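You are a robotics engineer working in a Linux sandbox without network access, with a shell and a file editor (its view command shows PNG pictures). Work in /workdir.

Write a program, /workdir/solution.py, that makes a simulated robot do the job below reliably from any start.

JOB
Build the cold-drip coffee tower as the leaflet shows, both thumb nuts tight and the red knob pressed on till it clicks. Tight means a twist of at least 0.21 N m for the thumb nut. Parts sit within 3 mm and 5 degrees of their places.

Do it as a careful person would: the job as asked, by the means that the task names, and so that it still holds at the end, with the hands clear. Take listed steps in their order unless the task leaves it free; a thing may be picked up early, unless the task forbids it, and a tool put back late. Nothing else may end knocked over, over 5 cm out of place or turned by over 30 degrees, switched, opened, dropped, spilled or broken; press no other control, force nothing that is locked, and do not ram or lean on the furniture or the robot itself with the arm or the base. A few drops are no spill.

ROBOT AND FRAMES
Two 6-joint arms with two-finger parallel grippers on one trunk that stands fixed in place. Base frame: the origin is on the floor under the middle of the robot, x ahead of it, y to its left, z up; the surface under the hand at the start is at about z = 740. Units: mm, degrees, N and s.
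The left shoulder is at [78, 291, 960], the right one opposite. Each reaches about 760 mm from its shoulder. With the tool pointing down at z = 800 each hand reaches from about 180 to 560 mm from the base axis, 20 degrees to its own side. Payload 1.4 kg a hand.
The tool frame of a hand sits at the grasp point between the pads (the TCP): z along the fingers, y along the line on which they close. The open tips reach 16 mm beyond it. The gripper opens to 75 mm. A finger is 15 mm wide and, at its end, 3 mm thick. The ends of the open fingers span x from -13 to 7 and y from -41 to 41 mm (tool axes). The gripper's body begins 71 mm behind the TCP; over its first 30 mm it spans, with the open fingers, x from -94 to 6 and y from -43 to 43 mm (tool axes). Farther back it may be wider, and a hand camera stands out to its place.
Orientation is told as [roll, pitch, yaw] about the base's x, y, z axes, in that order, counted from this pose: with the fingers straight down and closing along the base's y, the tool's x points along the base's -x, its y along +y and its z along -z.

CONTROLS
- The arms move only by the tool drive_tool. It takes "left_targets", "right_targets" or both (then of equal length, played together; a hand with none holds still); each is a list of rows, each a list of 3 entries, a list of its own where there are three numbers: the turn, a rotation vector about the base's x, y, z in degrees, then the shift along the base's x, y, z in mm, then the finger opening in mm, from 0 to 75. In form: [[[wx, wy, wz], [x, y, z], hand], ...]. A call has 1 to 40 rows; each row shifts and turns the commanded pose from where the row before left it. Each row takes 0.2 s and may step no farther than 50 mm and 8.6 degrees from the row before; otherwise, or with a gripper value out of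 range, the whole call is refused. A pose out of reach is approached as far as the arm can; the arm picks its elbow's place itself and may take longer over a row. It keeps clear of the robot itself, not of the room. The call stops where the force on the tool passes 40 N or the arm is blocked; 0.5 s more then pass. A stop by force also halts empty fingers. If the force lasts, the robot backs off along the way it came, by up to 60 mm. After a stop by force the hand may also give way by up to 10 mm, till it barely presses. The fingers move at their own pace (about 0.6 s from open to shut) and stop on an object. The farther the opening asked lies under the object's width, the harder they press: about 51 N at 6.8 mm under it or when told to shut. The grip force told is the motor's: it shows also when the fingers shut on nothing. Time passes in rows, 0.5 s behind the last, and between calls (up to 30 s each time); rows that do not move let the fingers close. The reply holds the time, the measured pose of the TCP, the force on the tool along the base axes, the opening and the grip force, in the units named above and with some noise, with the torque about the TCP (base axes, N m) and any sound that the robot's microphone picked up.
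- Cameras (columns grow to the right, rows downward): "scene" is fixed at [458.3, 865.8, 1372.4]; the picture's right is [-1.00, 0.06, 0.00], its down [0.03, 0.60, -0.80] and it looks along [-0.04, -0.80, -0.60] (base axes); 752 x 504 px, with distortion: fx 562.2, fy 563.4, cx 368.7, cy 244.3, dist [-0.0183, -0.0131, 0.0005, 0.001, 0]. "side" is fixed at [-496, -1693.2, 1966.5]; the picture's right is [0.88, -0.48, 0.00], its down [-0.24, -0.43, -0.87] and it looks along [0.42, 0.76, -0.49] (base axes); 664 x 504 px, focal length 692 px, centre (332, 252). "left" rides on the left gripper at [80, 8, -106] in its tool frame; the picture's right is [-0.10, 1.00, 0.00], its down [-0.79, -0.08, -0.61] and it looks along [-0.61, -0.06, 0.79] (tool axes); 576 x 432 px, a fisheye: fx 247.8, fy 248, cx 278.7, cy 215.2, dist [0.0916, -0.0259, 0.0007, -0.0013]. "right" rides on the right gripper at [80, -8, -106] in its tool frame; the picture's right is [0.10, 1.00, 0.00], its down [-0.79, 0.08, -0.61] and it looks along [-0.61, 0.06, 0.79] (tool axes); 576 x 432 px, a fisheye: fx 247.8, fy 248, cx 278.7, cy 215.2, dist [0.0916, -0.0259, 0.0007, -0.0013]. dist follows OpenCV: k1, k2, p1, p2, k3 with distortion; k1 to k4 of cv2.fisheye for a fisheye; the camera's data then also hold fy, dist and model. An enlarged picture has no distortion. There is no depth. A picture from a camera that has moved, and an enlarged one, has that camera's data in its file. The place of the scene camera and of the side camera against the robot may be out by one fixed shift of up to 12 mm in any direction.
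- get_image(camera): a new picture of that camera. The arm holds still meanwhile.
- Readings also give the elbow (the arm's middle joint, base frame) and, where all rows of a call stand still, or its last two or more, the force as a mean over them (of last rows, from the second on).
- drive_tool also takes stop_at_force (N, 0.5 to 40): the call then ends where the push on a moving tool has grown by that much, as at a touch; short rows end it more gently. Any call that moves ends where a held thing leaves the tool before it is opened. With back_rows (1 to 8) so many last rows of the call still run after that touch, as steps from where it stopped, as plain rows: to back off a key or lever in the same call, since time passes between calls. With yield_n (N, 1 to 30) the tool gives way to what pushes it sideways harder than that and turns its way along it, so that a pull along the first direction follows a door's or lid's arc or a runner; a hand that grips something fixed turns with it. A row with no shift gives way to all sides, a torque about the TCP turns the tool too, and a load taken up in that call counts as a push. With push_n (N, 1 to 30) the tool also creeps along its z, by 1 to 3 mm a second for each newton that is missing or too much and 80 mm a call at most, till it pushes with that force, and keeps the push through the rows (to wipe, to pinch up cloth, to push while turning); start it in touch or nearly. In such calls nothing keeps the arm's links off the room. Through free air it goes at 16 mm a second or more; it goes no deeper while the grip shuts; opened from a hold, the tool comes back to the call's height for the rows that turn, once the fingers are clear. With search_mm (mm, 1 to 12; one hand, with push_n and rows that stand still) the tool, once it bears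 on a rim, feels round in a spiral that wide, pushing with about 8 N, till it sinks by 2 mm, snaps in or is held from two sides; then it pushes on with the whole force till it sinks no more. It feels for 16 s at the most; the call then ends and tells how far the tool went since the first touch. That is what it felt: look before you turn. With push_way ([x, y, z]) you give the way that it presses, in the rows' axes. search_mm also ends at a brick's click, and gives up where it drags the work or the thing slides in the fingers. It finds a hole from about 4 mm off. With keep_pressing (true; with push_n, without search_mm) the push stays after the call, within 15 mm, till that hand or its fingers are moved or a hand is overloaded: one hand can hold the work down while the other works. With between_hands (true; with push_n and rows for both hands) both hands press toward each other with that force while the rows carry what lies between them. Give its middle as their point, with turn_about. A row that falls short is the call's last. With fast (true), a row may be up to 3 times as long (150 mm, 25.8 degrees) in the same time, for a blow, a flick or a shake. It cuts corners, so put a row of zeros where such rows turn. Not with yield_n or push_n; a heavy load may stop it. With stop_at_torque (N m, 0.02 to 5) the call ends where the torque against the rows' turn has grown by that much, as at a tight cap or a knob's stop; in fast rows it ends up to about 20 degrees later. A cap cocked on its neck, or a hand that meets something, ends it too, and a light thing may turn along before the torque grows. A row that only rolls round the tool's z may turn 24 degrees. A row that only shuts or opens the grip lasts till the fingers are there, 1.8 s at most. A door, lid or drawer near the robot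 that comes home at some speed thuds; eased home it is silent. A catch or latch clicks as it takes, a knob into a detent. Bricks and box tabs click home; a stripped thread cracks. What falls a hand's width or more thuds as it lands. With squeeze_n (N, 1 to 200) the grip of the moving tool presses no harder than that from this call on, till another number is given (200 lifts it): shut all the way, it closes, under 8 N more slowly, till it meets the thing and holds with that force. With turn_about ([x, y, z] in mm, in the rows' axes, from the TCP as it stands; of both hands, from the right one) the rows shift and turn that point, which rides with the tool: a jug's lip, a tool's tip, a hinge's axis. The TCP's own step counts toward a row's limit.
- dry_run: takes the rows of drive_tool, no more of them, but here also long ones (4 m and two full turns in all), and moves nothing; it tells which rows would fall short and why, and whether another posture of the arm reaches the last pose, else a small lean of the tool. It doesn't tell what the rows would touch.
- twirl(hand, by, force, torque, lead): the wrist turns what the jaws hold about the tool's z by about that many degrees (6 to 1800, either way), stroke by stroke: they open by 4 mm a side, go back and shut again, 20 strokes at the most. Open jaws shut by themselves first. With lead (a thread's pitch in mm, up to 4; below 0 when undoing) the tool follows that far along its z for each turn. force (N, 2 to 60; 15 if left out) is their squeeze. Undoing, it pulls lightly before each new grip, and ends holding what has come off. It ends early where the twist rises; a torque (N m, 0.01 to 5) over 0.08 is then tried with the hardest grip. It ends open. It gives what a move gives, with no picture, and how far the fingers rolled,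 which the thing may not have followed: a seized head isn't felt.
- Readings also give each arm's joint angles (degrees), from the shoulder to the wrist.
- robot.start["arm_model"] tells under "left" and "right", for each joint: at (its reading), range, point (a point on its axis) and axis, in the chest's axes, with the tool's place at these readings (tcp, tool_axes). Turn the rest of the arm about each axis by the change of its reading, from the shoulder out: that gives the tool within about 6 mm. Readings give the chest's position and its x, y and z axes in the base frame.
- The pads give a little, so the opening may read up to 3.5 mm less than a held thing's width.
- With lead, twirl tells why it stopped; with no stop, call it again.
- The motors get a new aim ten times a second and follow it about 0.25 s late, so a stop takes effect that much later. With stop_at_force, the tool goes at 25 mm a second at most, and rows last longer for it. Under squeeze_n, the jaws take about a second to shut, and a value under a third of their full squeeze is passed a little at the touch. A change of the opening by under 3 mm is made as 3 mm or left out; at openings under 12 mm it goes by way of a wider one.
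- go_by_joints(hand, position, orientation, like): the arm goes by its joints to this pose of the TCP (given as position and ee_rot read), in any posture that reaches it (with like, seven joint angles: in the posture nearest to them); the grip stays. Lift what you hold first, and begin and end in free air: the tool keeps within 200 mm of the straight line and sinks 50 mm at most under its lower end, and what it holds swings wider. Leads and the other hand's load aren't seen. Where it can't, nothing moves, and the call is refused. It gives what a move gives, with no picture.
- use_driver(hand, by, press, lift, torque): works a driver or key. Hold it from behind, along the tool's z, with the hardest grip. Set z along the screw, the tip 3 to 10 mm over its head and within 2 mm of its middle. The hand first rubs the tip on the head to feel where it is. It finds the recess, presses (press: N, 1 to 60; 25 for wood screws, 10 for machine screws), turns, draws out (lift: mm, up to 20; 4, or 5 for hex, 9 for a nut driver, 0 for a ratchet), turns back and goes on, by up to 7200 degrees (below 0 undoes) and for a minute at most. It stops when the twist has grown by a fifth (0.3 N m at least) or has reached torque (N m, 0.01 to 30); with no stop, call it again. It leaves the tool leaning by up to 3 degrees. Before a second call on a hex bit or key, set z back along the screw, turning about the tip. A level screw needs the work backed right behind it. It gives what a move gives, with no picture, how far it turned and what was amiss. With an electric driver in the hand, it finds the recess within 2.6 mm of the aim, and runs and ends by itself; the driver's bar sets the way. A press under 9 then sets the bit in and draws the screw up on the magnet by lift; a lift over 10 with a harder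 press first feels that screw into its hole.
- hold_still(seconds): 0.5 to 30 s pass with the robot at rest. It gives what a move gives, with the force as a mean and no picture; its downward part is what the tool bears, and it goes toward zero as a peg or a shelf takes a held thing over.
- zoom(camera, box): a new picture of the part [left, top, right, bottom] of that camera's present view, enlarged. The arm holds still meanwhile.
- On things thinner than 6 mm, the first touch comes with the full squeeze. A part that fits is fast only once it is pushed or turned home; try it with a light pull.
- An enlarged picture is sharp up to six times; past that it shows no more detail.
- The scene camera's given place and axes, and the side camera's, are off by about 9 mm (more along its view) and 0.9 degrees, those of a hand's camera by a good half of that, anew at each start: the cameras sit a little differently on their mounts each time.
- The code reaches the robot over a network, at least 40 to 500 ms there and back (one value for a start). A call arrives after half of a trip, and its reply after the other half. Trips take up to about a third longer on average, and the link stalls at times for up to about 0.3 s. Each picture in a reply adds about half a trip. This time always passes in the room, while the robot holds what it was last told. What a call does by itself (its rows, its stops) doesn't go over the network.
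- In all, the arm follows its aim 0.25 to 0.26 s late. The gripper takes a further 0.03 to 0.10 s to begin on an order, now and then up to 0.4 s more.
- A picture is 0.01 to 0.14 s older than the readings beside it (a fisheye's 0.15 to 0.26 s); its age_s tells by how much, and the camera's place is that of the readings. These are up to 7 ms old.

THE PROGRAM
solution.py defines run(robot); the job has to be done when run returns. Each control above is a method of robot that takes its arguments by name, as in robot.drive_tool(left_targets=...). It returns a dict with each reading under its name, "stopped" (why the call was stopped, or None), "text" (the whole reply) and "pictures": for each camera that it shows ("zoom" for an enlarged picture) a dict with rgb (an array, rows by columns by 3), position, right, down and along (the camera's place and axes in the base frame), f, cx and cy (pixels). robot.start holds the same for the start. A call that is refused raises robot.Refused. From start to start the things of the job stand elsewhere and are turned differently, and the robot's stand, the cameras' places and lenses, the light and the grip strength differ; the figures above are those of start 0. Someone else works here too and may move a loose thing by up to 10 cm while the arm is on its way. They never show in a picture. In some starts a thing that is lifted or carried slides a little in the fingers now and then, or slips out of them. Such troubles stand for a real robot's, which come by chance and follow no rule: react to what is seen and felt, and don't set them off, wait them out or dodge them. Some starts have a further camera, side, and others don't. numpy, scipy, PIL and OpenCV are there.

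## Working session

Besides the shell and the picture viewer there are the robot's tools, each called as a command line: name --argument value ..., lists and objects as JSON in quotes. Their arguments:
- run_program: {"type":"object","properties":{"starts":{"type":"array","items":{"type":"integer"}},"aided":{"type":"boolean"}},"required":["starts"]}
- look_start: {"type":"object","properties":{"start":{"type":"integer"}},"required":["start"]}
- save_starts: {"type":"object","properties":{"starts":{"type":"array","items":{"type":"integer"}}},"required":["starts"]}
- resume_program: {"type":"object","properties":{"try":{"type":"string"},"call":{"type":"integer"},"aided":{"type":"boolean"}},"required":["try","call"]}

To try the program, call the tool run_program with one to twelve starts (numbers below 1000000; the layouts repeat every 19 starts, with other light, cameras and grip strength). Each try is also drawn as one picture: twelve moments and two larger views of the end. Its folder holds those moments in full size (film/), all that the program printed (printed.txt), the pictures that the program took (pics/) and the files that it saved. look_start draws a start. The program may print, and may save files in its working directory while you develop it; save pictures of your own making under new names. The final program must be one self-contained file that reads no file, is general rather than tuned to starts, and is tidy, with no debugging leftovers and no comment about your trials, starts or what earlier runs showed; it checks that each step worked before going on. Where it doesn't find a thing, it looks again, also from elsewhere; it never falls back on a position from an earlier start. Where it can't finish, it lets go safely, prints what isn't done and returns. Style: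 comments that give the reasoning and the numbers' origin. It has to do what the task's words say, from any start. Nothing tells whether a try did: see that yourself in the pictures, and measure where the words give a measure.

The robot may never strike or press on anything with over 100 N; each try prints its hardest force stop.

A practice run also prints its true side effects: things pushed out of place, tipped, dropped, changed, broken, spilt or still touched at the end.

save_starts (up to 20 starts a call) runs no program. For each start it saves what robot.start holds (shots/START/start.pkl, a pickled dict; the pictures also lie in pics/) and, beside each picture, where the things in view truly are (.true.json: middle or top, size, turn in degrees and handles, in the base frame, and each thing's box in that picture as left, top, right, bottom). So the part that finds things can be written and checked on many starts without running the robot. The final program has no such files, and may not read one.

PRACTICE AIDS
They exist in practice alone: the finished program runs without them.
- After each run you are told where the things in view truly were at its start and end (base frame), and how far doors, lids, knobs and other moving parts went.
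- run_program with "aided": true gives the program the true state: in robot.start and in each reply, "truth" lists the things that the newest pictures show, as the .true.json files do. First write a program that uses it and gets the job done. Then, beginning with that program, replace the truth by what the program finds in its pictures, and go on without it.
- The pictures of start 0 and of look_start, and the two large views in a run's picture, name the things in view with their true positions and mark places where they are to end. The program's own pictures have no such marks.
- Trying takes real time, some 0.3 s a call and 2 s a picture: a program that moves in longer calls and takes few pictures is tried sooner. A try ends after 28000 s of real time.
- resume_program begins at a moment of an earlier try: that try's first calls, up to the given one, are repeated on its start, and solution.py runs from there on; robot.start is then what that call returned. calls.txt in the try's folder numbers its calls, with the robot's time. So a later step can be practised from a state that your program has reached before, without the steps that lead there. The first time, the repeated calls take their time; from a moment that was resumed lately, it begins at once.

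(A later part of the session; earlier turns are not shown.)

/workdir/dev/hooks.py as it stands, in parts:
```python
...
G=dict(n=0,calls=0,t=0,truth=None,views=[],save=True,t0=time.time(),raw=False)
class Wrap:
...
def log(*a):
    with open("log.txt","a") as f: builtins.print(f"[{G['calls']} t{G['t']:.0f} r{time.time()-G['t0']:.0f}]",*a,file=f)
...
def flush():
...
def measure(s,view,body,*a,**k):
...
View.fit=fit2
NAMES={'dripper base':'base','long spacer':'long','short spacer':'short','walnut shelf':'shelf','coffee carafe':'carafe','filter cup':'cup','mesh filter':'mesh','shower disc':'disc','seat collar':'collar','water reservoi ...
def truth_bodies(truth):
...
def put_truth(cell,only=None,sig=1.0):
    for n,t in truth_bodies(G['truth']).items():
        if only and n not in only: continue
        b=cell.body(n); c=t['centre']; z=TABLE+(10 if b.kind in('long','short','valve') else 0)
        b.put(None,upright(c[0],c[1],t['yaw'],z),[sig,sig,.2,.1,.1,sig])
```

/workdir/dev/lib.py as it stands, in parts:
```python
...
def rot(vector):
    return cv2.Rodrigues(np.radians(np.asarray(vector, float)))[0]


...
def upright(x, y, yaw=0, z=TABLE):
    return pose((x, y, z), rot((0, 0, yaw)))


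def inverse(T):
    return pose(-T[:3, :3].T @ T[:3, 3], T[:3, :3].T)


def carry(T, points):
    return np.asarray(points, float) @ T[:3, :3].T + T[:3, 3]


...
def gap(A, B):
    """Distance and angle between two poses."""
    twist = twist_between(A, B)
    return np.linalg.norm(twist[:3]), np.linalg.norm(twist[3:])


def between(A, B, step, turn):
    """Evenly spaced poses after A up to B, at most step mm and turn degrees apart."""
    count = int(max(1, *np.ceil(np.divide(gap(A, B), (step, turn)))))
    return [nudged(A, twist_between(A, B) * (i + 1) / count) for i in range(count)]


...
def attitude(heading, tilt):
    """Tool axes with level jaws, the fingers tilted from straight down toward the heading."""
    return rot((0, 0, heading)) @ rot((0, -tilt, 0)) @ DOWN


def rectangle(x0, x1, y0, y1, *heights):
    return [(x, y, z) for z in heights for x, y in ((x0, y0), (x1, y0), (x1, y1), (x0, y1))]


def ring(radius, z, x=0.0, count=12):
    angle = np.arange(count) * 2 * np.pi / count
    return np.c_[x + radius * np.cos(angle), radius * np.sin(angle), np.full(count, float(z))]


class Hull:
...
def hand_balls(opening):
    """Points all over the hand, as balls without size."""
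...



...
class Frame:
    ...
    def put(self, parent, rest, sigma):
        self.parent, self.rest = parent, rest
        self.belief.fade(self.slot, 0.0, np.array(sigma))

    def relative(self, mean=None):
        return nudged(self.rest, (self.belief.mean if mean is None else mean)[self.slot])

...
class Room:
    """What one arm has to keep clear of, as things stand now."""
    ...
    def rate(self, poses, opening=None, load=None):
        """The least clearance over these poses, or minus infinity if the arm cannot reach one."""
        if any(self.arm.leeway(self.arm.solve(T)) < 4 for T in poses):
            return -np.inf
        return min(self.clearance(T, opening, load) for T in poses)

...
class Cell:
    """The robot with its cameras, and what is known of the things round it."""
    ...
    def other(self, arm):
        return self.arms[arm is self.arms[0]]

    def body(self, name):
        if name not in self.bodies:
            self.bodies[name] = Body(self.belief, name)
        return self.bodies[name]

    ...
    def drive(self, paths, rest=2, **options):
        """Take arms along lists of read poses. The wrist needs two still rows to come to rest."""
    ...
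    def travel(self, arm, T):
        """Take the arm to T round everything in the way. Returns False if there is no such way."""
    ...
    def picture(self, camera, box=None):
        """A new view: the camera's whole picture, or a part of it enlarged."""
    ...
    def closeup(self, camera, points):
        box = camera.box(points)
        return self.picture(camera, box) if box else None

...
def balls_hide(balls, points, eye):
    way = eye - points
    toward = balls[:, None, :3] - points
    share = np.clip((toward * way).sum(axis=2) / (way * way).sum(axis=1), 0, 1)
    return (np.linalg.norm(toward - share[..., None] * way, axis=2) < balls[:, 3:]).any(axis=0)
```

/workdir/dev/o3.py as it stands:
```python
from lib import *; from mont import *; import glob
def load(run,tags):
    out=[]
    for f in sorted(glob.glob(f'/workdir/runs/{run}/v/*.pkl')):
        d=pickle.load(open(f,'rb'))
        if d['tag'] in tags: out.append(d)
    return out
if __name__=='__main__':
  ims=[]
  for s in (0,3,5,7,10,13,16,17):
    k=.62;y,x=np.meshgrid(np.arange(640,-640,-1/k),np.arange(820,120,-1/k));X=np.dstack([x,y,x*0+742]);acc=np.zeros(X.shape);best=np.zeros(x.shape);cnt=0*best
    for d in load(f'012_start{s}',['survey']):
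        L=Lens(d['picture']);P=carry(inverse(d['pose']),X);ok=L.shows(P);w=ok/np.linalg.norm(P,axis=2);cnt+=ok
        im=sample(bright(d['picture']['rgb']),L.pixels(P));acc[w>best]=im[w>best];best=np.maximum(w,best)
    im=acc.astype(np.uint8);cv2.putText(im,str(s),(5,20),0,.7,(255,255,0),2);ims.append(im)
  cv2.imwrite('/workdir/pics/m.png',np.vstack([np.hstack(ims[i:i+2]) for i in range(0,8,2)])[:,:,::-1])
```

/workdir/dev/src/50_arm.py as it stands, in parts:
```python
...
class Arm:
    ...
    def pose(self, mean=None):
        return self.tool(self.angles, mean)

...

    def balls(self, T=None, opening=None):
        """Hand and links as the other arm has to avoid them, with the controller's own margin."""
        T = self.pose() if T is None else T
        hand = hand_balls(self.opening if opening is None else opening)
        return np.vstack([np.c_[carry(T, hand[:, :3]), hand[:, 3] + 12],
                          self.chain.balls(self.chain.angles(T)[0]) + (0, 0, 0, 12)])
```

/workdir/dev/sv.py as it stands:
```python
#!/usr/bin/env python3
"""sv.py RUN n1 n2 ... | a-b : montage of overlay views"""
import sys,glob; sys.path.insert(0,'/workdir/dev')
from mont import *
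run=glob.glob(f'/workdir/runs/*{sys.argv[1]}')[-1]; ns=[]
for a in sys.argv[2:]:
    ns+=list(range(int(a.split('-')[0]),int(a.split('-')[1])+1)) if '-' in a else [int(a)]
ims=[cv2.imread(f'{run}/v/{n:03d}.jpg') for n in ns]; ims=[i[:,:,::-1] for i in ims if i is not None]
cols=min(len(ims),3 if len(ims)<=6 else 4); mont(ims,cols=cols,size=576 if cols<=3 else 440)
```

```bash
cd /workdir
python3 - <<'E'
p='/workdir/dev/src/50_arm.py';s=open(p).read()
s=s.replace('''    def balls(self, T=None''','''    def vantage(self, target, heading, dip, distance):
        """The tool pose from which the hand's camera looks at the target along this heading and dip.

        The sight line runs 18 degrees off the tool's z, clear of the fingertips at 33.
        """
        R = attitude(heading, 72 - dip)
        eye = target - distance * rot((0, 0, heading)) @ rot((0, dip, 0))[:, 0]
        return pose(eye - R @ self.camera.relative()[:3, 3], R)

    def bearing(self, point):
        """The heading along which the arm reaches straight out to the point."""
        return np.degrees(np.arctan2(*(point[:2] - self.chain.foot[:2])[::-1]))

    def balls(self, T=None''')
open(p,'w').write(s)
E
python3 dev/build.py
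cat > solution.py <<'E'
import sys; sys.path.insert(0,'/workdir/dev')
from hooks import *
def run(robot):
    G['raw']=True
    robot=Wrap(robot); cell=Cell(robot); G['cell']=cell
    put_truth(cell,None,.5); base=cell.body('base')
    cell.body('knob').put(None,upright(476,25),[4,4,.2,.1,.1,1]);cell.body('nut 2').put(None,upright(518,380),[4,4,.2,.1,.1,1])
    cell.body('rack').put(None,upright(609,219,-67),[1,1,.2,.1,.1,1])
    cell.fixtures+=[Hull(np.array([(x,y,z) for y in(-900,10) for x,z in((550,740),(720,985),(760,985),(760,740))])),Hull(rectangle(750,800,-900,900,740,1500)),Hull(rectangle(250,600,-900,-490,740,850))]
    cell.drive({a:between(a.aim,pose(np.r_[a.read[:2,3],1050],attitude(0,18)),25,6) for a in cell.arms})
    park={a:pose((300,a.sign*340,1060),attitude(0,30)) for a in cell.arms}
    for x,y,z,h,t in [(280,170,1030,-15,8),(390,150,1060,0,20),(300,330,1060,-45,30)]:
        for a in cell.arms:
            cell.travel(a,pose((x,a.sign*y,z),attitude(a.sign*h,t)))
            G['tag']='fish';v=cell.picture(a.camera);cell.measure(v,base,most=7)
            for n in('lid','disc','collar','shelf 1','shelf 2'): cell.measure(v,cell.body(n))
    jobs=[('base',(60,0,215),14,[10,45]),('base',(-60,0,215),14,[5]),('base',(0,0,14),45,[22,65]),('base',(75,40,10),28,[22]),('base',(-75,-40,10),28,[22]),('base',(0,0,100),125,[15,35,55])]
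    for n in('carafe','cup','reservoir','mesh','disc','collar','lid','knob','nut 2','shelf 1','long 1','short 2','valve'):
        s=cell.body(n).shape;jobs.append((n,(0,0,s.height/2),max(s.radius,s.height/2)+4,[14,60]))
    jobs+=[('shelf 1',(60,0,12),22,[50]),('shelf 1',(0,0,12),28,[50]),('valve',(0,0,15),22,[25]),('valve',(0,0,90),14,[15])]
    last=None
    for n,p,rad,dips in jobs:
        b=cell.body(n);X=carry(b.pose(),p)
        for dip0 in dips:
            best=[]
            for a in cell.arms:
                room=Room(a,alone=True)
                for dip,dh,dist in itertools.product((dip0,dip0+6,dip0+14),(0,-25,25,-50,50,-75,75),(max(165,rad*2.2),215+rad,290+rad)):
                    T=a.vantage(X,a.bearing(X)+dh,dip,dist)
                    c=room.rate([T])
                    if c>14:
                        eye=(T@a.camera.relative())[:3,3];P=X+rad*.6*np.vstack([ring(1,0),[(0,0,1),(0,0,-.5)]]);P[:,2]=np.maximum(P[:,2],742)
                        hid=np.zeros(len(P),bool)
                        for o in cell.bodies.values():
                            if o is not b: B=inverse(o.pose());hid|=balls_hide(o.balls()+(0,0,0,2),P,eye)
                        best.append((dip-dip0+abs(dh)/25+dist/20+30*hid.mean(),a,T))
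            for _,a,T in sorted(best,key=lambda e:e[0])[:3]:
                o=cell.other(a)
                if gap(o.pose(),park[o])[0]>30: cell.travel(o,park[o])
                if cell.travel(a,T):
                    G['tag']='fish';v=cell.picture(a.camera);cell.measure(v,base)
                    for m in('lid','disc','collar','shelf 1','shelf 2'): cell.measure(v,cell.body(m))
                    flush()
                    G['tag']=n;v=cell.closeup(a.camera,X+rad*np.vstack([np.eye(3),-np.eye(3)]))
                    if v: cell.measure(v,b,least=.3,most=8);log('portrait',v.n,n,dip0,a.side);flush()
                    break
            else: log('no vantage',n,dip0)
    # the hands as seen by each other
    L,R=cell.arms
    for a in cell.arms: cell.travel(a,park[a])
    for a,o in((L,R),):
        for op,hd,tl in((60,-10,30),(60,-70,10),(20,30,60),(60,-75,75)):
            T=pose((330,170,1090),attitude(hd,tl));a.opening=op
            if Room(a).rate([T])<10 or not cell.travel(a,T): log('no hand pose',hd,tl);continue
            X=carry(a.pose(),(0,0,-60))
            for dip in(5,15):
                V=o.vantage(X,88,dip,400)
                if Room(o).rate([V])>10 and cell.travel(o,V): break
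            G['tag']='fish';cell.measure(cell.picture(o.camera),base);cell.measure(cell.picture(a.camera),base);flush()
            G['tag']='hand';v=cell.closeup(o.camera,carry(a.pose(),hand_balls(op)[:,:3]));log('hand',v.n);flush()
E
rm /tmp/mock/log.txt; sed -i 's/^    os.makedirs(.\/tmp\/mock.*$/    os.makedirs("\/tmp\/mock",exist_ok=True);os.chdir("\/tmp\/mock");open("log.txt","w");Cell.measure=lambda *a,**k:Fit(0,0,1,0)/' dev/mock.py; time python3 dev/mock.py 0 2>&1 | tail; grep -v ' v ' /tmp/mock/log.txt | grep -v portrait; grep -c portrait /tmp/mock/log.txt
```

```text
[118 t182 r18] no vantage short 2 60
[122 t191 r18] no vantage valve 60
[142 t219 r20] hand 85
[142 t219 r20] no hand pose -70 10
[147 t223 r20] hand 88
[152 t230 r20] hand 91
38
real	0m20.570s
user	0m20.384s
sys	0m0.349s
```

```bash
cd /workdir && ls dev dev/src runs && wc -l dev/src/*.py solution.py
```

```text
dev:
__pycache__
build.py
cal0.pkl
d1.py
d2.py
g1.py
hooks.py
k0.py
lib.py
m1.py
m2.py
m3.py
mock.py
mont.py
o1.py
o2.py
o3.py
src
sv.py
t1.py
v0.py

dev/src:
00_head.py
10_geometry.py
20_shapes.py
30_chain.py
40_vision.py
45_search.py
50_arm.py
60_room.py

runs:
002_start0
003_start0
004_start0
005_start0
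006_start0
007_start0
008_start0
009_start0
009_start1
010_start0
010_start2
011_start0
011_start2
012_start0
012_start10
012_start13
012_start16
012_start17
012_start3
012_start5
012_start7
   18 dev/src/00_head.py
  174 dev/src/10_geometry.py
  120 dev/src/20_shapes.py
  140 dev/src/30_chain.py
  166 dev/src/40_vision.py
  136 dev/src/45_search.py
  113 dev/src/50_arm.py
  212 dev/src/60_room.py
   60 solution.py
 1139 total
```

run_program --starts '[0]' --aided true

```text
start 0: the program ran to its end; ended at 298 s after 152 calls; force stops 0; side effects: none; picture: runs/013_start0/film.png
truly, at the start (base frame, mm): dripper base middle [381.0, 41.0, 852.0], turned -92.0 degrees; long spacer middle [570.0, 311.0, 800.0], turned -67.0 degrees; short spacer middle [609.0, 219.0, 785.0], turned -67.0 degrees; walnut shelf middle [433.0, 332.0, 746.0], turned -93.0 degrees; long spacer middle [589.0, 265.0, 800.0], turned -67.0 degrees; short spacer middle [628.0, 173.0, 785.0], turned -67.0 degrees; walnut shelf middle [212.0, 304.0, 746.0], turned 80.0 degrees; coffee carafe middle [263.0, 16.0, 777.0], turned 3.0 degrees; filter cup middle [350.0, -361.0, 773.0], turned -100.0 degrees; mesh filter middle [255.0, -249.0, 754.0], turned -115.0 degrees; shower disc middle [488.0, -273.0, 748.0], turned -101.0 degrees; seat collar middle [476.0, -358.0, 748.0], turned -3.0 degrees; water reservoir middle [442.0, -139.0, 779.0], turned -32.0 degrees; valve rod middle [648.0, 127.0, 799.0], turned -67.0 degrees; reservoir lid middle [339.0, -104.0, 748.0], turned 123.0 degrees; thumb nut middle [660.0, 437.0, 747.0], turned 158.0 degrees
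truly, at the end (base frame, mm): dripper base middle [381.0, 41.0, 852.0], turned -92.0 degrees; long spacer middle [570.0, 311.0, 800.0], turned -67.0 degrees; short spacer middle [609.0, 219.0, 785.0], turned -67.0 degrees; walnut shelf middle [433.0, 332.0, 746.0], turned -93.0 degrees; long spacer middle [589.0, 265.0, 800.0], turned -67.0 degrees; short spacer middle [628.0, 173.0, 785.0], turned -67.0 degrees; walnut shelf middle [212.0, 304.0, 746.0], turned 80.0 degrees; coffee carafe middle [263.0, 16.0, 777.0], turned 3.0 degrees; filter cup middle [350.0, -361.0, 773.0], turned -100.0 degrees; mesh filter middle [255.0, -249.0, 754.0], turned -115.0 degrees; shower disc middle [488.0, -273.0, 748.0], turned -101.0 degrees; seat collar middle [476.0, -358.0, 748.0], turned -3.0 degrees; water reservoir middle [442.0, -139.0, 779.0], turned -32.0 degrees; valve rod middle [648.0, 127.0, 799.0], turned -67.0 degrees; reservoir lid middle [339.0, -104.0, 748.0], turned 123.0 degrees; thumb nut middle [660.0, 437.0, 747.0], turned 158.0 degrees
```

```bash
cd /workdir && cat dev/src/00_head.py dev/src/10_geometry.py dev/src/20_shapes.py dev/src/30_chain.py
```

```text
"""Build the cold-drip coffee tower in the order of its leaflet."""
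import collections
import functools
import itertools

import cv2
import numpy as np
from scipy.sparse.csgraph import dijkstra
from scipy.spatial import ConvexHull
from scipy.spatial.distance import cdist

TABLE = 740.0       # height of the work top, from the task
OPEN = 75.0         # the gripper's widest opening


class Trouble(Exception):
    """A step did not work out."""


# ---------------------------------------------------------------------------
# Geometry. Poses are 4 x 4 matrices; lengths are in mm and angles in degrees.
# ---------------------------------------------------------------------------

def rot(vector):
    return cv2.Rodrigues(np.radians(np.asarray(vector, float)))[0]


def rotvec(R):
    sine = np.array([R[2, 1] - R[1, 2], R[0, 2] - R[2, 0], R[1, 0] - R[0, 1]]) / 2
    size, cosine = np.linalg.norm(sine), (np.trace(R) - 1) / 2
    if size < 1e-4 and cosine < 0:
        return np.degrees(cv2.Rodrigues(np.ascontiguousarray(R))[0].ravel())
    return np.degrees(sine * (np.arctan2(size, cosine) / size if size > 1e-12 else 1))


def frame(*axes):
    """The rotation nearest to three rounded axes."""
    left, _, right = np.linalg.svd(np.array(axes, float).T)
    return left @ right


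def pose(place=(0, 0, 0), R=None):
    T = np.eye(4)
    T[:3, 3] = place
    if R is not None:
        T[:3, :3] = R
    return T


def upright(x, y, yaw=0, z=TABLE):
    return pose((x, y, z), rot((0, 0, yaw)))


def inverse(T):
    return pose(-T[:3, :3].T @ T[:3, 3], T[:3, :3].T)


def carry(T, points):
    return np.asarray(points, float) @ T[:3, :3].T + T[:3, 3]


def nudged(T, twist):
    """T shifted and turned by six numbers given in its own axes."""
    return T @ pose(twist[:3], rot(twist[3:]))


def twist_between(A, B):
    D = inverse(A) @ B
    return np.r_[D[:3, 3], rotvec(D[:3, :3])]


def shifted(T, shift):
    return pose(T[:3, 3] + shift, T[:3, :3])


def raised(T, height):
    return shifted(T, (0, 0, height))


def gap(A, B):
    """Distance and angle between two poses."""
    twist = twist_between(A, B)
    return np.linalg.norm(twist[:3]), np.linalg.norm(twist[3:])


def between(A, B, step, turn):
    """Evenly spaced poses after A up to B, at most step mm and turn degrees apart."""
    count = int(max(1, *np.ceil(np.divide(gap(A, B), (step, turn)))))
    return [nudged(A, twist_between(A, B) * (i + 1) / count) for i in range(count)]


def unit(vector):
    return np.asarray(vector, float) / np.linalg.norm(vector)


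def yaw_of(T):
    return np.degrees(np.arctan2(T[1, 0], T[0, 0]))


def lean_of(T):
    return np.degrees(np.arccos(np.clip(T[2, 2], -1, 1)))


def wrapped(angle, period=360):
    return (angle + period / 2) % period - period / 2


DOWN = np.diag([-1.0, 1.0, -1.0])       # the tool's axes at roll = pitch = yaw = 0


def attitude(heading, tilt):
    """Tool axes with level jaws, the fingers tilted from straight down toward the heading."""
    return rot((0, 0, heading)) @ rot((0, -tilt, 0)) @ DOWN


def rectangle(x0, x1, y0, y1, *heights):
    return [(x, y, z) for z in heights for x, y in ((x0, y0), (x1, y0), (x1, y1), (x0, y1))]


def ring(radius, z, x=0.0, count=12):
    angle = np.arange(count) * 2 * np.pi / count
    return np.c_[x + radius * np.cos(angle), radius * np.sin(angle), np.full(count, float(z))]


class Hull:
    """A convex solid, kept as its bounding planes."""

    def __init__(self, corners):
        self.hull = ConvexHull(corners)
        self.planes = np.unique(self.hull.equations.round(5), axis=0)

    def skin(self, step):
        """Its corners, and points about step mm apart on the edges of its triangles."""
        corners = self.hull.points
        points = list(corners[self.hull.vertices])
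        for i, j in {tuple(sorted(pair)) for face in self.hull.simplices for pair in itertools.combinations(face, 2)}:
            for point in np.linspace(corners[i], corners[j], int(np.linalg.norm(corners[i] - corners[j]) / step) + 2):
                if cdist([point], points).min() > 0.7 * step:
                    points.append(point)
        return np.array(points)

    def distance(self, points):
        """Negative inside; never more than the true distance outside."""
        return (points @ self.planes[:, :3].T + self.planes[:, 3]).max(axis=-1)

    def hides(self, points, eye, swell):
        """Which sight lines from the points to the eye pass through the swollen solid."""
        start = points @ self.planes[:, :3].T + self.planes[:, 3] - swell
        slope = (eye - points) @ self.planes[:, :3].T
        slope[np.abs(slope) < 1e-9] = 1e-9
        enter = np.where(slope < 0, -start / slope, 0).max(axis=1)
        leave = np.where(slope > 0, -start / slope, 1).min(axis=1)
        return np.maximum(enter, 0) < np.minimum(leave, 1)


class Tube:
    """An upright hollow cylinder on the x axis of its part."""

    def __init__(self, bore, radius, z0, z1, x=0.0):
        self.bore, self.radius, self.z0, self.z1, self.x = bore, radius, z0, z1, x

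    def hides(self, points, eye, swell):
        way = eye - points
        way[np.abs(way) < 1e-9] = 1e-9
        ends = (np.array([[self.z0 - swell], [self.z1 + swell]]) - points[:, 2]) / way[:, 2]
        first, last = np.maximum(ends.min(axis=0), 0), np.minimum(ends.max(axis=0), 1)
        start, way = points[:, :2] - (self.x, 0), way[:, :2]
        nearest = np.clip(-(start * way).sum(axis=1) / (way * way).sum(axis=1), first, last)
        reach = [np.linalg.norm(start + t[:, None] * way, axis=1) for t in (nearest, first, last)]
        return ((first < last) & (reach[0] < self.radius + swell)
                & (np.maximum(reach[1], reach[2]) > self.bore - swell))

    def outline(self, eye):
        """The two lines along which the wall turns away from the eye."""
        across = eye[:2] - (self.x, 0)
        distance = np.linalg.norm(across)
        if self.z1 - self.z0 < 5 or distance < self.radius + 1:
            return []
        angles = np.arctan2(across[1], across[0]) + np.arccos(self.radius / distance) * np.array([1, -1])
        feet = np.c_[self.x + self.radius * np.cos(angles), self.radius * np.sin(angles)]
        return [((*foot, self.z0 + 1), (*foot, self.z1 - 1)) for foot in feet]

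    def balls(self):
        """Rows of x, y, z and radius that stand for the solid in clearance checks."""
        if self.radius < 10:
            heights = np.linspace(self.z0 + 2, self.z1 - 2, int((self.z1 - self.z0) / 6) + 2)
            return np.array([(self.x, 0, z, self.radius) for z in heights])
        heights = np.linspace(self.z0, self.z1, int((self.z1 - self.z0) / 10) + 2)
        points = [ring(self.radius, z, self.x, int(self.radius * 0.8)) for z in heights]
        points += [ring(r, self.z1, self.x, int(r * 0.7) + 1) for r in np.arange(self.radius - 9, self.bore, -9)]
        return np.pad(np.vstack(points), ((0, 0), (0, 1)))


# ---------------------------------------------------------------------------
# The things of the job. Sizes were measured in close-up pictures; each part's
# origin is the middle of its foot.
# ---------------------------------------------------------------------------

class Shape:
    """What a part looks like (circles, lines), what it hides (solids) and the room it takes."""

    def __init__(self, tubes=(), circles=(), lines=(), slab=None, glass=(), hulls=()):
        self.tubes = [Tube(*tube) for tube in tubes]
        self.circles, self.lines = list(circles), list(lines)
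        self.solids = self.tubes + list(hulls)
        balls = [tube.balls() for tube in self.tubes + [Tube(*tube) for tube in glass]]
        if slab:
            length, width, height = slab
            corners = rectangle(-length / 2, length / 2, -width / 2, width / 2, 0, height)
            self.solids.append(Hull(corners))
            self.lines += [(corners[z + i], corners[z + (i + 1) % 4]) for z in (0, 4) for i in range(4)]
            balls.append([(x, y, height - 2, 2) for x in np.linspace(2 - length / 2, length / 2 - 2, length // 10)
                          for y in np.linspace(2 - width / 2, width / 2 - 2, width // 10 + 1)])
        self.balls = np.vstack(balls) if balls else np.zeros((0, 4))
        self.height = max([tube[3] for tube in (*tubes, *glass)] + [slab[2] if slab else 0])
        self.radius = max(np.hypot(self.balls[:, 0], self.balls[:, 1]) + self.balls[:, 3], default=0)

    def edges(self, eye, step):
        """Points about step mm apart on the edges that the eye sees, and their directions."""
        points, ways = [], []
        for radius, z, *x in self.circles:
            count = int(max(10, 2 * np.pi * radius / step))
            points.append(ring(radius, z, *x, count=count))
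            ways.append(np.cross((0, 0, 1), ring(1, 0, count=count)))
        for a, b in self.lines + [line for tube in self.tubes for line in tube.outline(eye)]:
            way = np.subtract(b, a)
            count = int(max(2, np.linalg.norm(way) / step))
            points.append(a + np.outer((np.arange(count) + 0.5) / count, way))
            ways.append(np.tile(unit(way), (count, 1)))
        points, ways = np.vstack(points), np.vstack(ways)
        seen = ~self.hides(points, eye, -0.15)
        return points[seen], ways[seen]

    def hides(self, points, eye, swell):
        hidden = np.zeros(len(points), bool)
        for solid in self.solids:
            hidden |= solid.hides(points, eye, swell)
        return hidden


def cap(spigot, bore):
    """A 56 mm flange on a 7 mm spigot, with 1 mm chamfers: shower disc, collar and lid."""
    return Shape(tubes=[(bore, 28, 7, 16), (bore + 1, 27, 16, 17), (bore, spigot, 0, 7)],
                 circles=[(28, 7), (28, 16), (27, 17), (bore + 1, 17), (bore, 16), (spigot, 1)])


def vessel(neck, shoulder, height, band):
    """Clear glass shows too faintly to measure; its coloured band is what the cameras use."""
    return Shape(tubes=[(28.1, 28.5, *band)], circles=[(28.5, z) for z in band],
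                 glass=[(neck - 3, neck, 0, shoulder), (25, 28, shoulder, height)])


def spacer(height):
    return Shape(tubes=[(4.6, 9, 0, height)], circles=[(9, 0), (9, height), (5, height)])


SLAB, ROD, ROD_TOP = 14, 60, 223    # the base: slab thickness, rods from the middle, their height
LEAFLET_TOP = (170, 243)            # an A3 sheet leans back this far and stands this high
RACK_SLOTS = {"valve": 100, "short 1": 50, "short 2": 0, "long 1": -50, "long 2": -100}

SHAPES = {
    "base": Shape(slab=(170, 100, SLAB), tubes=[(0, 4, SLAB, ROD_TOP, x) for x in (-ROD, ROD)],
                  circles=[(33, SLAB + 2), (29.5, SLAB + 2)] + [(3.5, ROD_TOP, x) for x in (-ROD, ROD)]),
    "shelf": Shape(slab=(160, 56, 12), circles=[(20, 12), (5, 12, -ROD), (5, 12, ROD)]),
    "long": spacer(100),
    "short": spacer(70),
    "carafe": vessel(28, 5, 74, (42, 58)),
    "cup": vessel(19.5, 24, 66, (54, 64)),
    "reservoir": vessel(14, 18, 78, (64, 76)),
    "mesh": Shape(tubes=[(0, 24, 0, 3), (0, 2.5, 3, 18), (0, 6, 18, 28)],
                  circles=[(24, 3), (20, 3), (6, 18), (5.7, 28)]),
    "disc": cap(24.5, 3),
    "collar": cap(19.5, 15),
    "lid": cap(24.5, 4.8),
    "nut": Shape(tubes=[(4.5, 14, 4, 14), (4.5, 9, 0, 4)], circles=[(14, 14), (14, 4), (4.5, 14)]),
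    "valve": Shape(tubes=[(0, 4, 0, 98)], circles=[(3.5, 98)]),
    "knob": Shape(tubes=[(0, 12, 0, 13)], circles=[(12, 13), (12, 0)]),
    "rack": Shape(slab=(250, 50, 10), tubes=[(4, 11, 10, 30, RACK_SLOTS["valve"])],
                  circles=[(11, 30, RACK_SLOTS["valve"])]),
    "leaflet": Shape(lines=[((0, -210, 2), (0, 210, 2))]
                     + [((LEAFLET_TOP[0], -210, LEAFLET_TOP[1]), (LEAFLET_TOP[0], 210, LEAFLET_TOP[1]))]
                     + [((0, y, 2), (LEAFLET_TOP[0], y, LEAFLET_TOP[1])) for y in (-210, 210)]),
}

# The hand in tool axes, from the task's figures and from pictures by the other hand.
# A finger's rows give z, its back edge's x and its thickness; its front edge is at x = 7.
FINGER = [(16, -5, 3), (0, -22, 7), (-20, -42, 14), (-35, -60, 20), (-47, -95, 26), (-62, -95, 26)]
HOUSING = [Hull(rectangle(-95, 7, -46, 46, -57, -82)),
           Hull(np.vstack([ring(31, z, -44, 8) for z in (-80, -195)])),     # motors
           Hull(rectangle(-95, -70, -17, 17, -80, -107))]
CAMERA_MOUNT = [Hull(rectangle(-15, 75, -12, 12, -110, -122)), Hull(rectangle(72, 102, -20, 20, -100, -130))]
FINGER_HULLS = {side: [Hull([corner for z, back, thick in rows
                             for corner in rectangle(back, 7, 0, side * thick, z)])
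                       for rows in (FINGER[:2], FINGER[1:4], FINGER[3:])] for side in (1, -1)}


def hand_solids(opening, camera=True):
    """The hand's convex pieces, each with its shift along the tool's y."""
    return ([(hull, side * opening / 2) for side, hulls in FINGER_HULLS.items() for hull in hulls]
            + [(hull, 0) for hull in HOUSING + CAMERA_MOUNT * camera])


@functools.cache
def skin_of(hull):
    return np.pad(hull.skin(14), ((0, 0), (0, 1)))


def hand_balls(opening):
    """Points all over the hand, as balls without size."""
    return np.vstack([skin_of(hull) + (0, y, 0, 0) for hull, y in hand_solids(opening)])



# ---------------------------------------------------------------------------
# Kinematics and the running estimate
# ---------------------------------------------------------------------------

class Chain:
    """Closed-form kinematics of one arm, set up from robot.start["arm_model"].

    Its six angles are: swivel about the vertical, three pitches (shoulder, elbow, wrist)
    and the wrist's sideways bend and roll. Each differs from a joint reading only by a
    sign and a constant.
    """

    def __init__(self, model, chest):
        joints = [0, 1, 3, 4, 5, 6]     # the third of the seven readings is a dummy
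        points, axes = np.array(model["point"])[joints] + chest, np.array(model["axis"])[joints]
        tool = pose(np.add(model["tcp"], chest), frame(*model["tool_axes"]))
        wrist = points[5] + axes[5] * ((points[4] - points[5]) @ axes[5])   # the last two axes meet here
        self.foot = np.r_[points[0, :2], points[1, 2]]
        self.shoulder = np.linalg.norm(points[1] - self.foot)
        self.links = np.linalg.norm(np.diff([*points[1:4], wrist], axis=0), axis=1)
        self.wrist = carry(inverse(tool), wrist)
        self.start = tool
        sense = np.sign([axes[0, 2], 1, 1, 1, axes[4] @ np.cross(axes[3], tool[:3, 2]), axes[5] @ tool[:3, 2]])
        ranges = np.array(model["range"])[joints] - np.array(model["at"])[joints, None]
        self.low, self.high = np.sort(self.angles(tool)[0][:, None] + sense[:, None] * ranges, axis=1).T

    def angles(self, T):
        """The angles for a tool pose, and by how many mm the arm could stretch farther."""
        wrist = carry(T, self.wrist) - self.foot
        swivel = np.degrees(np.arctan2(wrist[1], wrist[0]))
        R = rot((0, 0, -swivel)) @ T[:3, :3]
        pitch = np.arctan2(R[0, 2], R[2, 2]) % (2 * np.pi)
        upper, fore, last = self.links
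        out = np.hypot(wrist[0], wrist[1]) - self.shoulder - last * np.sin(pitch)
        up = wrist[2] - last * np.cos(pitch)
        elbow = np.arccos(np.clip((out ** 2 + up ** 2 - upper ** 2 - fore ** 2) / (2 * upper * fore), -1, 1))
        shoulder = np.arctan2(out, up) - np.arctan2(fore * np.sin(elbow), upper + fore * np.cos(elbow))
        rest = [shoulder, elbow, pitch - shoulder - elbow, -np.arcsin(R[1, 2]), np.arctan2(R[1, 0], R[1, 1])]
        return np.r_[swivel, np.degrees(rest)], upper + fore - np.hypot(out, up)

    def joints(self, angles):
        """The places of shoulder, elbow, wrist pitch joint and wrist centre."""
        swivel, pitches = np.radians(angles[0]), np.radians(np.cumsum(angles[1:4]))
        out = self.shoulder + np.cumsum(np.r_[0, self.links * np.sin(pitches)])
        up = np.cumsum(np.r_[0, self.links * np.cos(pitches)])
        return self.foot + np.c_[out * np.cos(swivel), out * np.sin(swivel), up]

    def tool(self, angles):
        R = (rot((0, 0, angles[0])) @ rot((0, angles[1:4].sum(), 0))
             @ rot((angles[4], 0, 0)) @ rot((0, 0, angles[5])))
        return pose(self.joints(angles)[3] - R @ self.wrist, R)

    def balls(self, angles):
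        """Rows of x, y, z and radius that cover the links and the wrist's side motor."""
        shoulder, elbow, pitch, wrist = self.joints(angles)
        side = rot((0, 0, angles[0])) @ rot((0, angles[1:4].sum(), 0)) @ (-1, 0, 0)
        centres = [*np.linspace(shoulder, elbow, 5), *np.linspace(elbow, pitch, 6)[1:],
                   wrist + 55 * side, pitch + 40 * side, wrist]
        return np.c_[centres, [50, 40, 40, 40, 55, 45, 40, 40, 40, 45, 42, 35, 36]]


class Belief:
    """One Gaussian over every unknown: the errors of arms and cameras, and the parts' places."""

    def __init__(self):
        self.mean, self.cov = np.zeros(0), np.zeros((0, 0))

    def add(self, sigma):
        slot = len(self.mean) + np.arange(len(sigma))
        self.mean, self.cov = np.pad(self.mean, (0, len(slot))), np.pad(self.cov, (0, len(slot)))
        self.loosen(slot, sigma)
        return slot

    def loosen(self, slot, sigma):
        self.cov[slot, slot] += np.square(sigma)

    def fade(self, slot, keep, sigma):
        """Keep only a share of what is known about these unknowns; sigma is their natural spread."""
        keep = np.broadcast_to(keep, len(slot))
        self.mean[slot] *= keep
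        self.cov[slot] *= keep[:, None]
        self.cov[:, slot] *= keep
        self.loosen(slot, np.sqrt(1 - keep ** 2) * sigma)

    def slopes(self, function, slots):
        """How the pose function(mean) moves, in its own axes, with each unknown."""
        centre, slopes = function(self.mean), np.zeros((6, len(self.mean)))
        for i in slots:
            mean = self.mean.copy()
            mean[i] += 0.01
            slopes[:, i] = twist_between(centre, function(mean)) / 0.01
        return slopes

    def update(self, slopes, information, pull):
        """Kalman update with a measurement of a pose, in information form."""
        cross = self.cov @ slopes.T
        gain = cross @ np.linalg.inv(np.eye(6) + information @ slopes @ cross)
        self.mean += gain @ pull
        self.cov -= gain @ information @ cross.T
        self.cov = (self.cov + self.cov.T) / 2


class Frame:
    """A pose under estimation: a nominal pose on a parent, corrected by six unknowns."""

    def __init__(self, belief):
        self.belief, self.slot = belief, belief.add(np.ones(6))
        self.parent = self.rest = None

    def put(self, parent, rest, sigma):
        self.parent, self.rest = parent, rest
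        self.belief.fade(self.slot, 0.0, np.array(sigma))

    def relative(self, mean=None):
        return nudged(self.rest, (self.belief.mean if mean is None else mean)[self.slot])

    def pose(self, mean=None):
        return self.parent.pose(mean) @ self.relative(mean) if self.parent else self.relative(mean)

    def slots(self):
        return np.r_[self.slot, self.parent.slots()] if self.parent else self.slot


class Body(Frame):
    """A thing that rests on the table (no parent), in a hand or on the tower."""

    def __init__(self, belief, name):
        super().__init__(belief)
        self.name, self.kind = name, name.split()[0]
        self.shape = SHAPES[self.kind]

    def balls(self, T=None):
        return np.c_[carry(self.pose() if T is None else T, self.shape.balls[:, :3]), self.shape.balls[:, 3]]

    def doubt(self, shift, turn=0.0):
        """The thing may have slid or turned on what it stands on."""
        self.belief.loosen(self.slot, np.array([shift, shift, 0, 0, 0, turn]))
```

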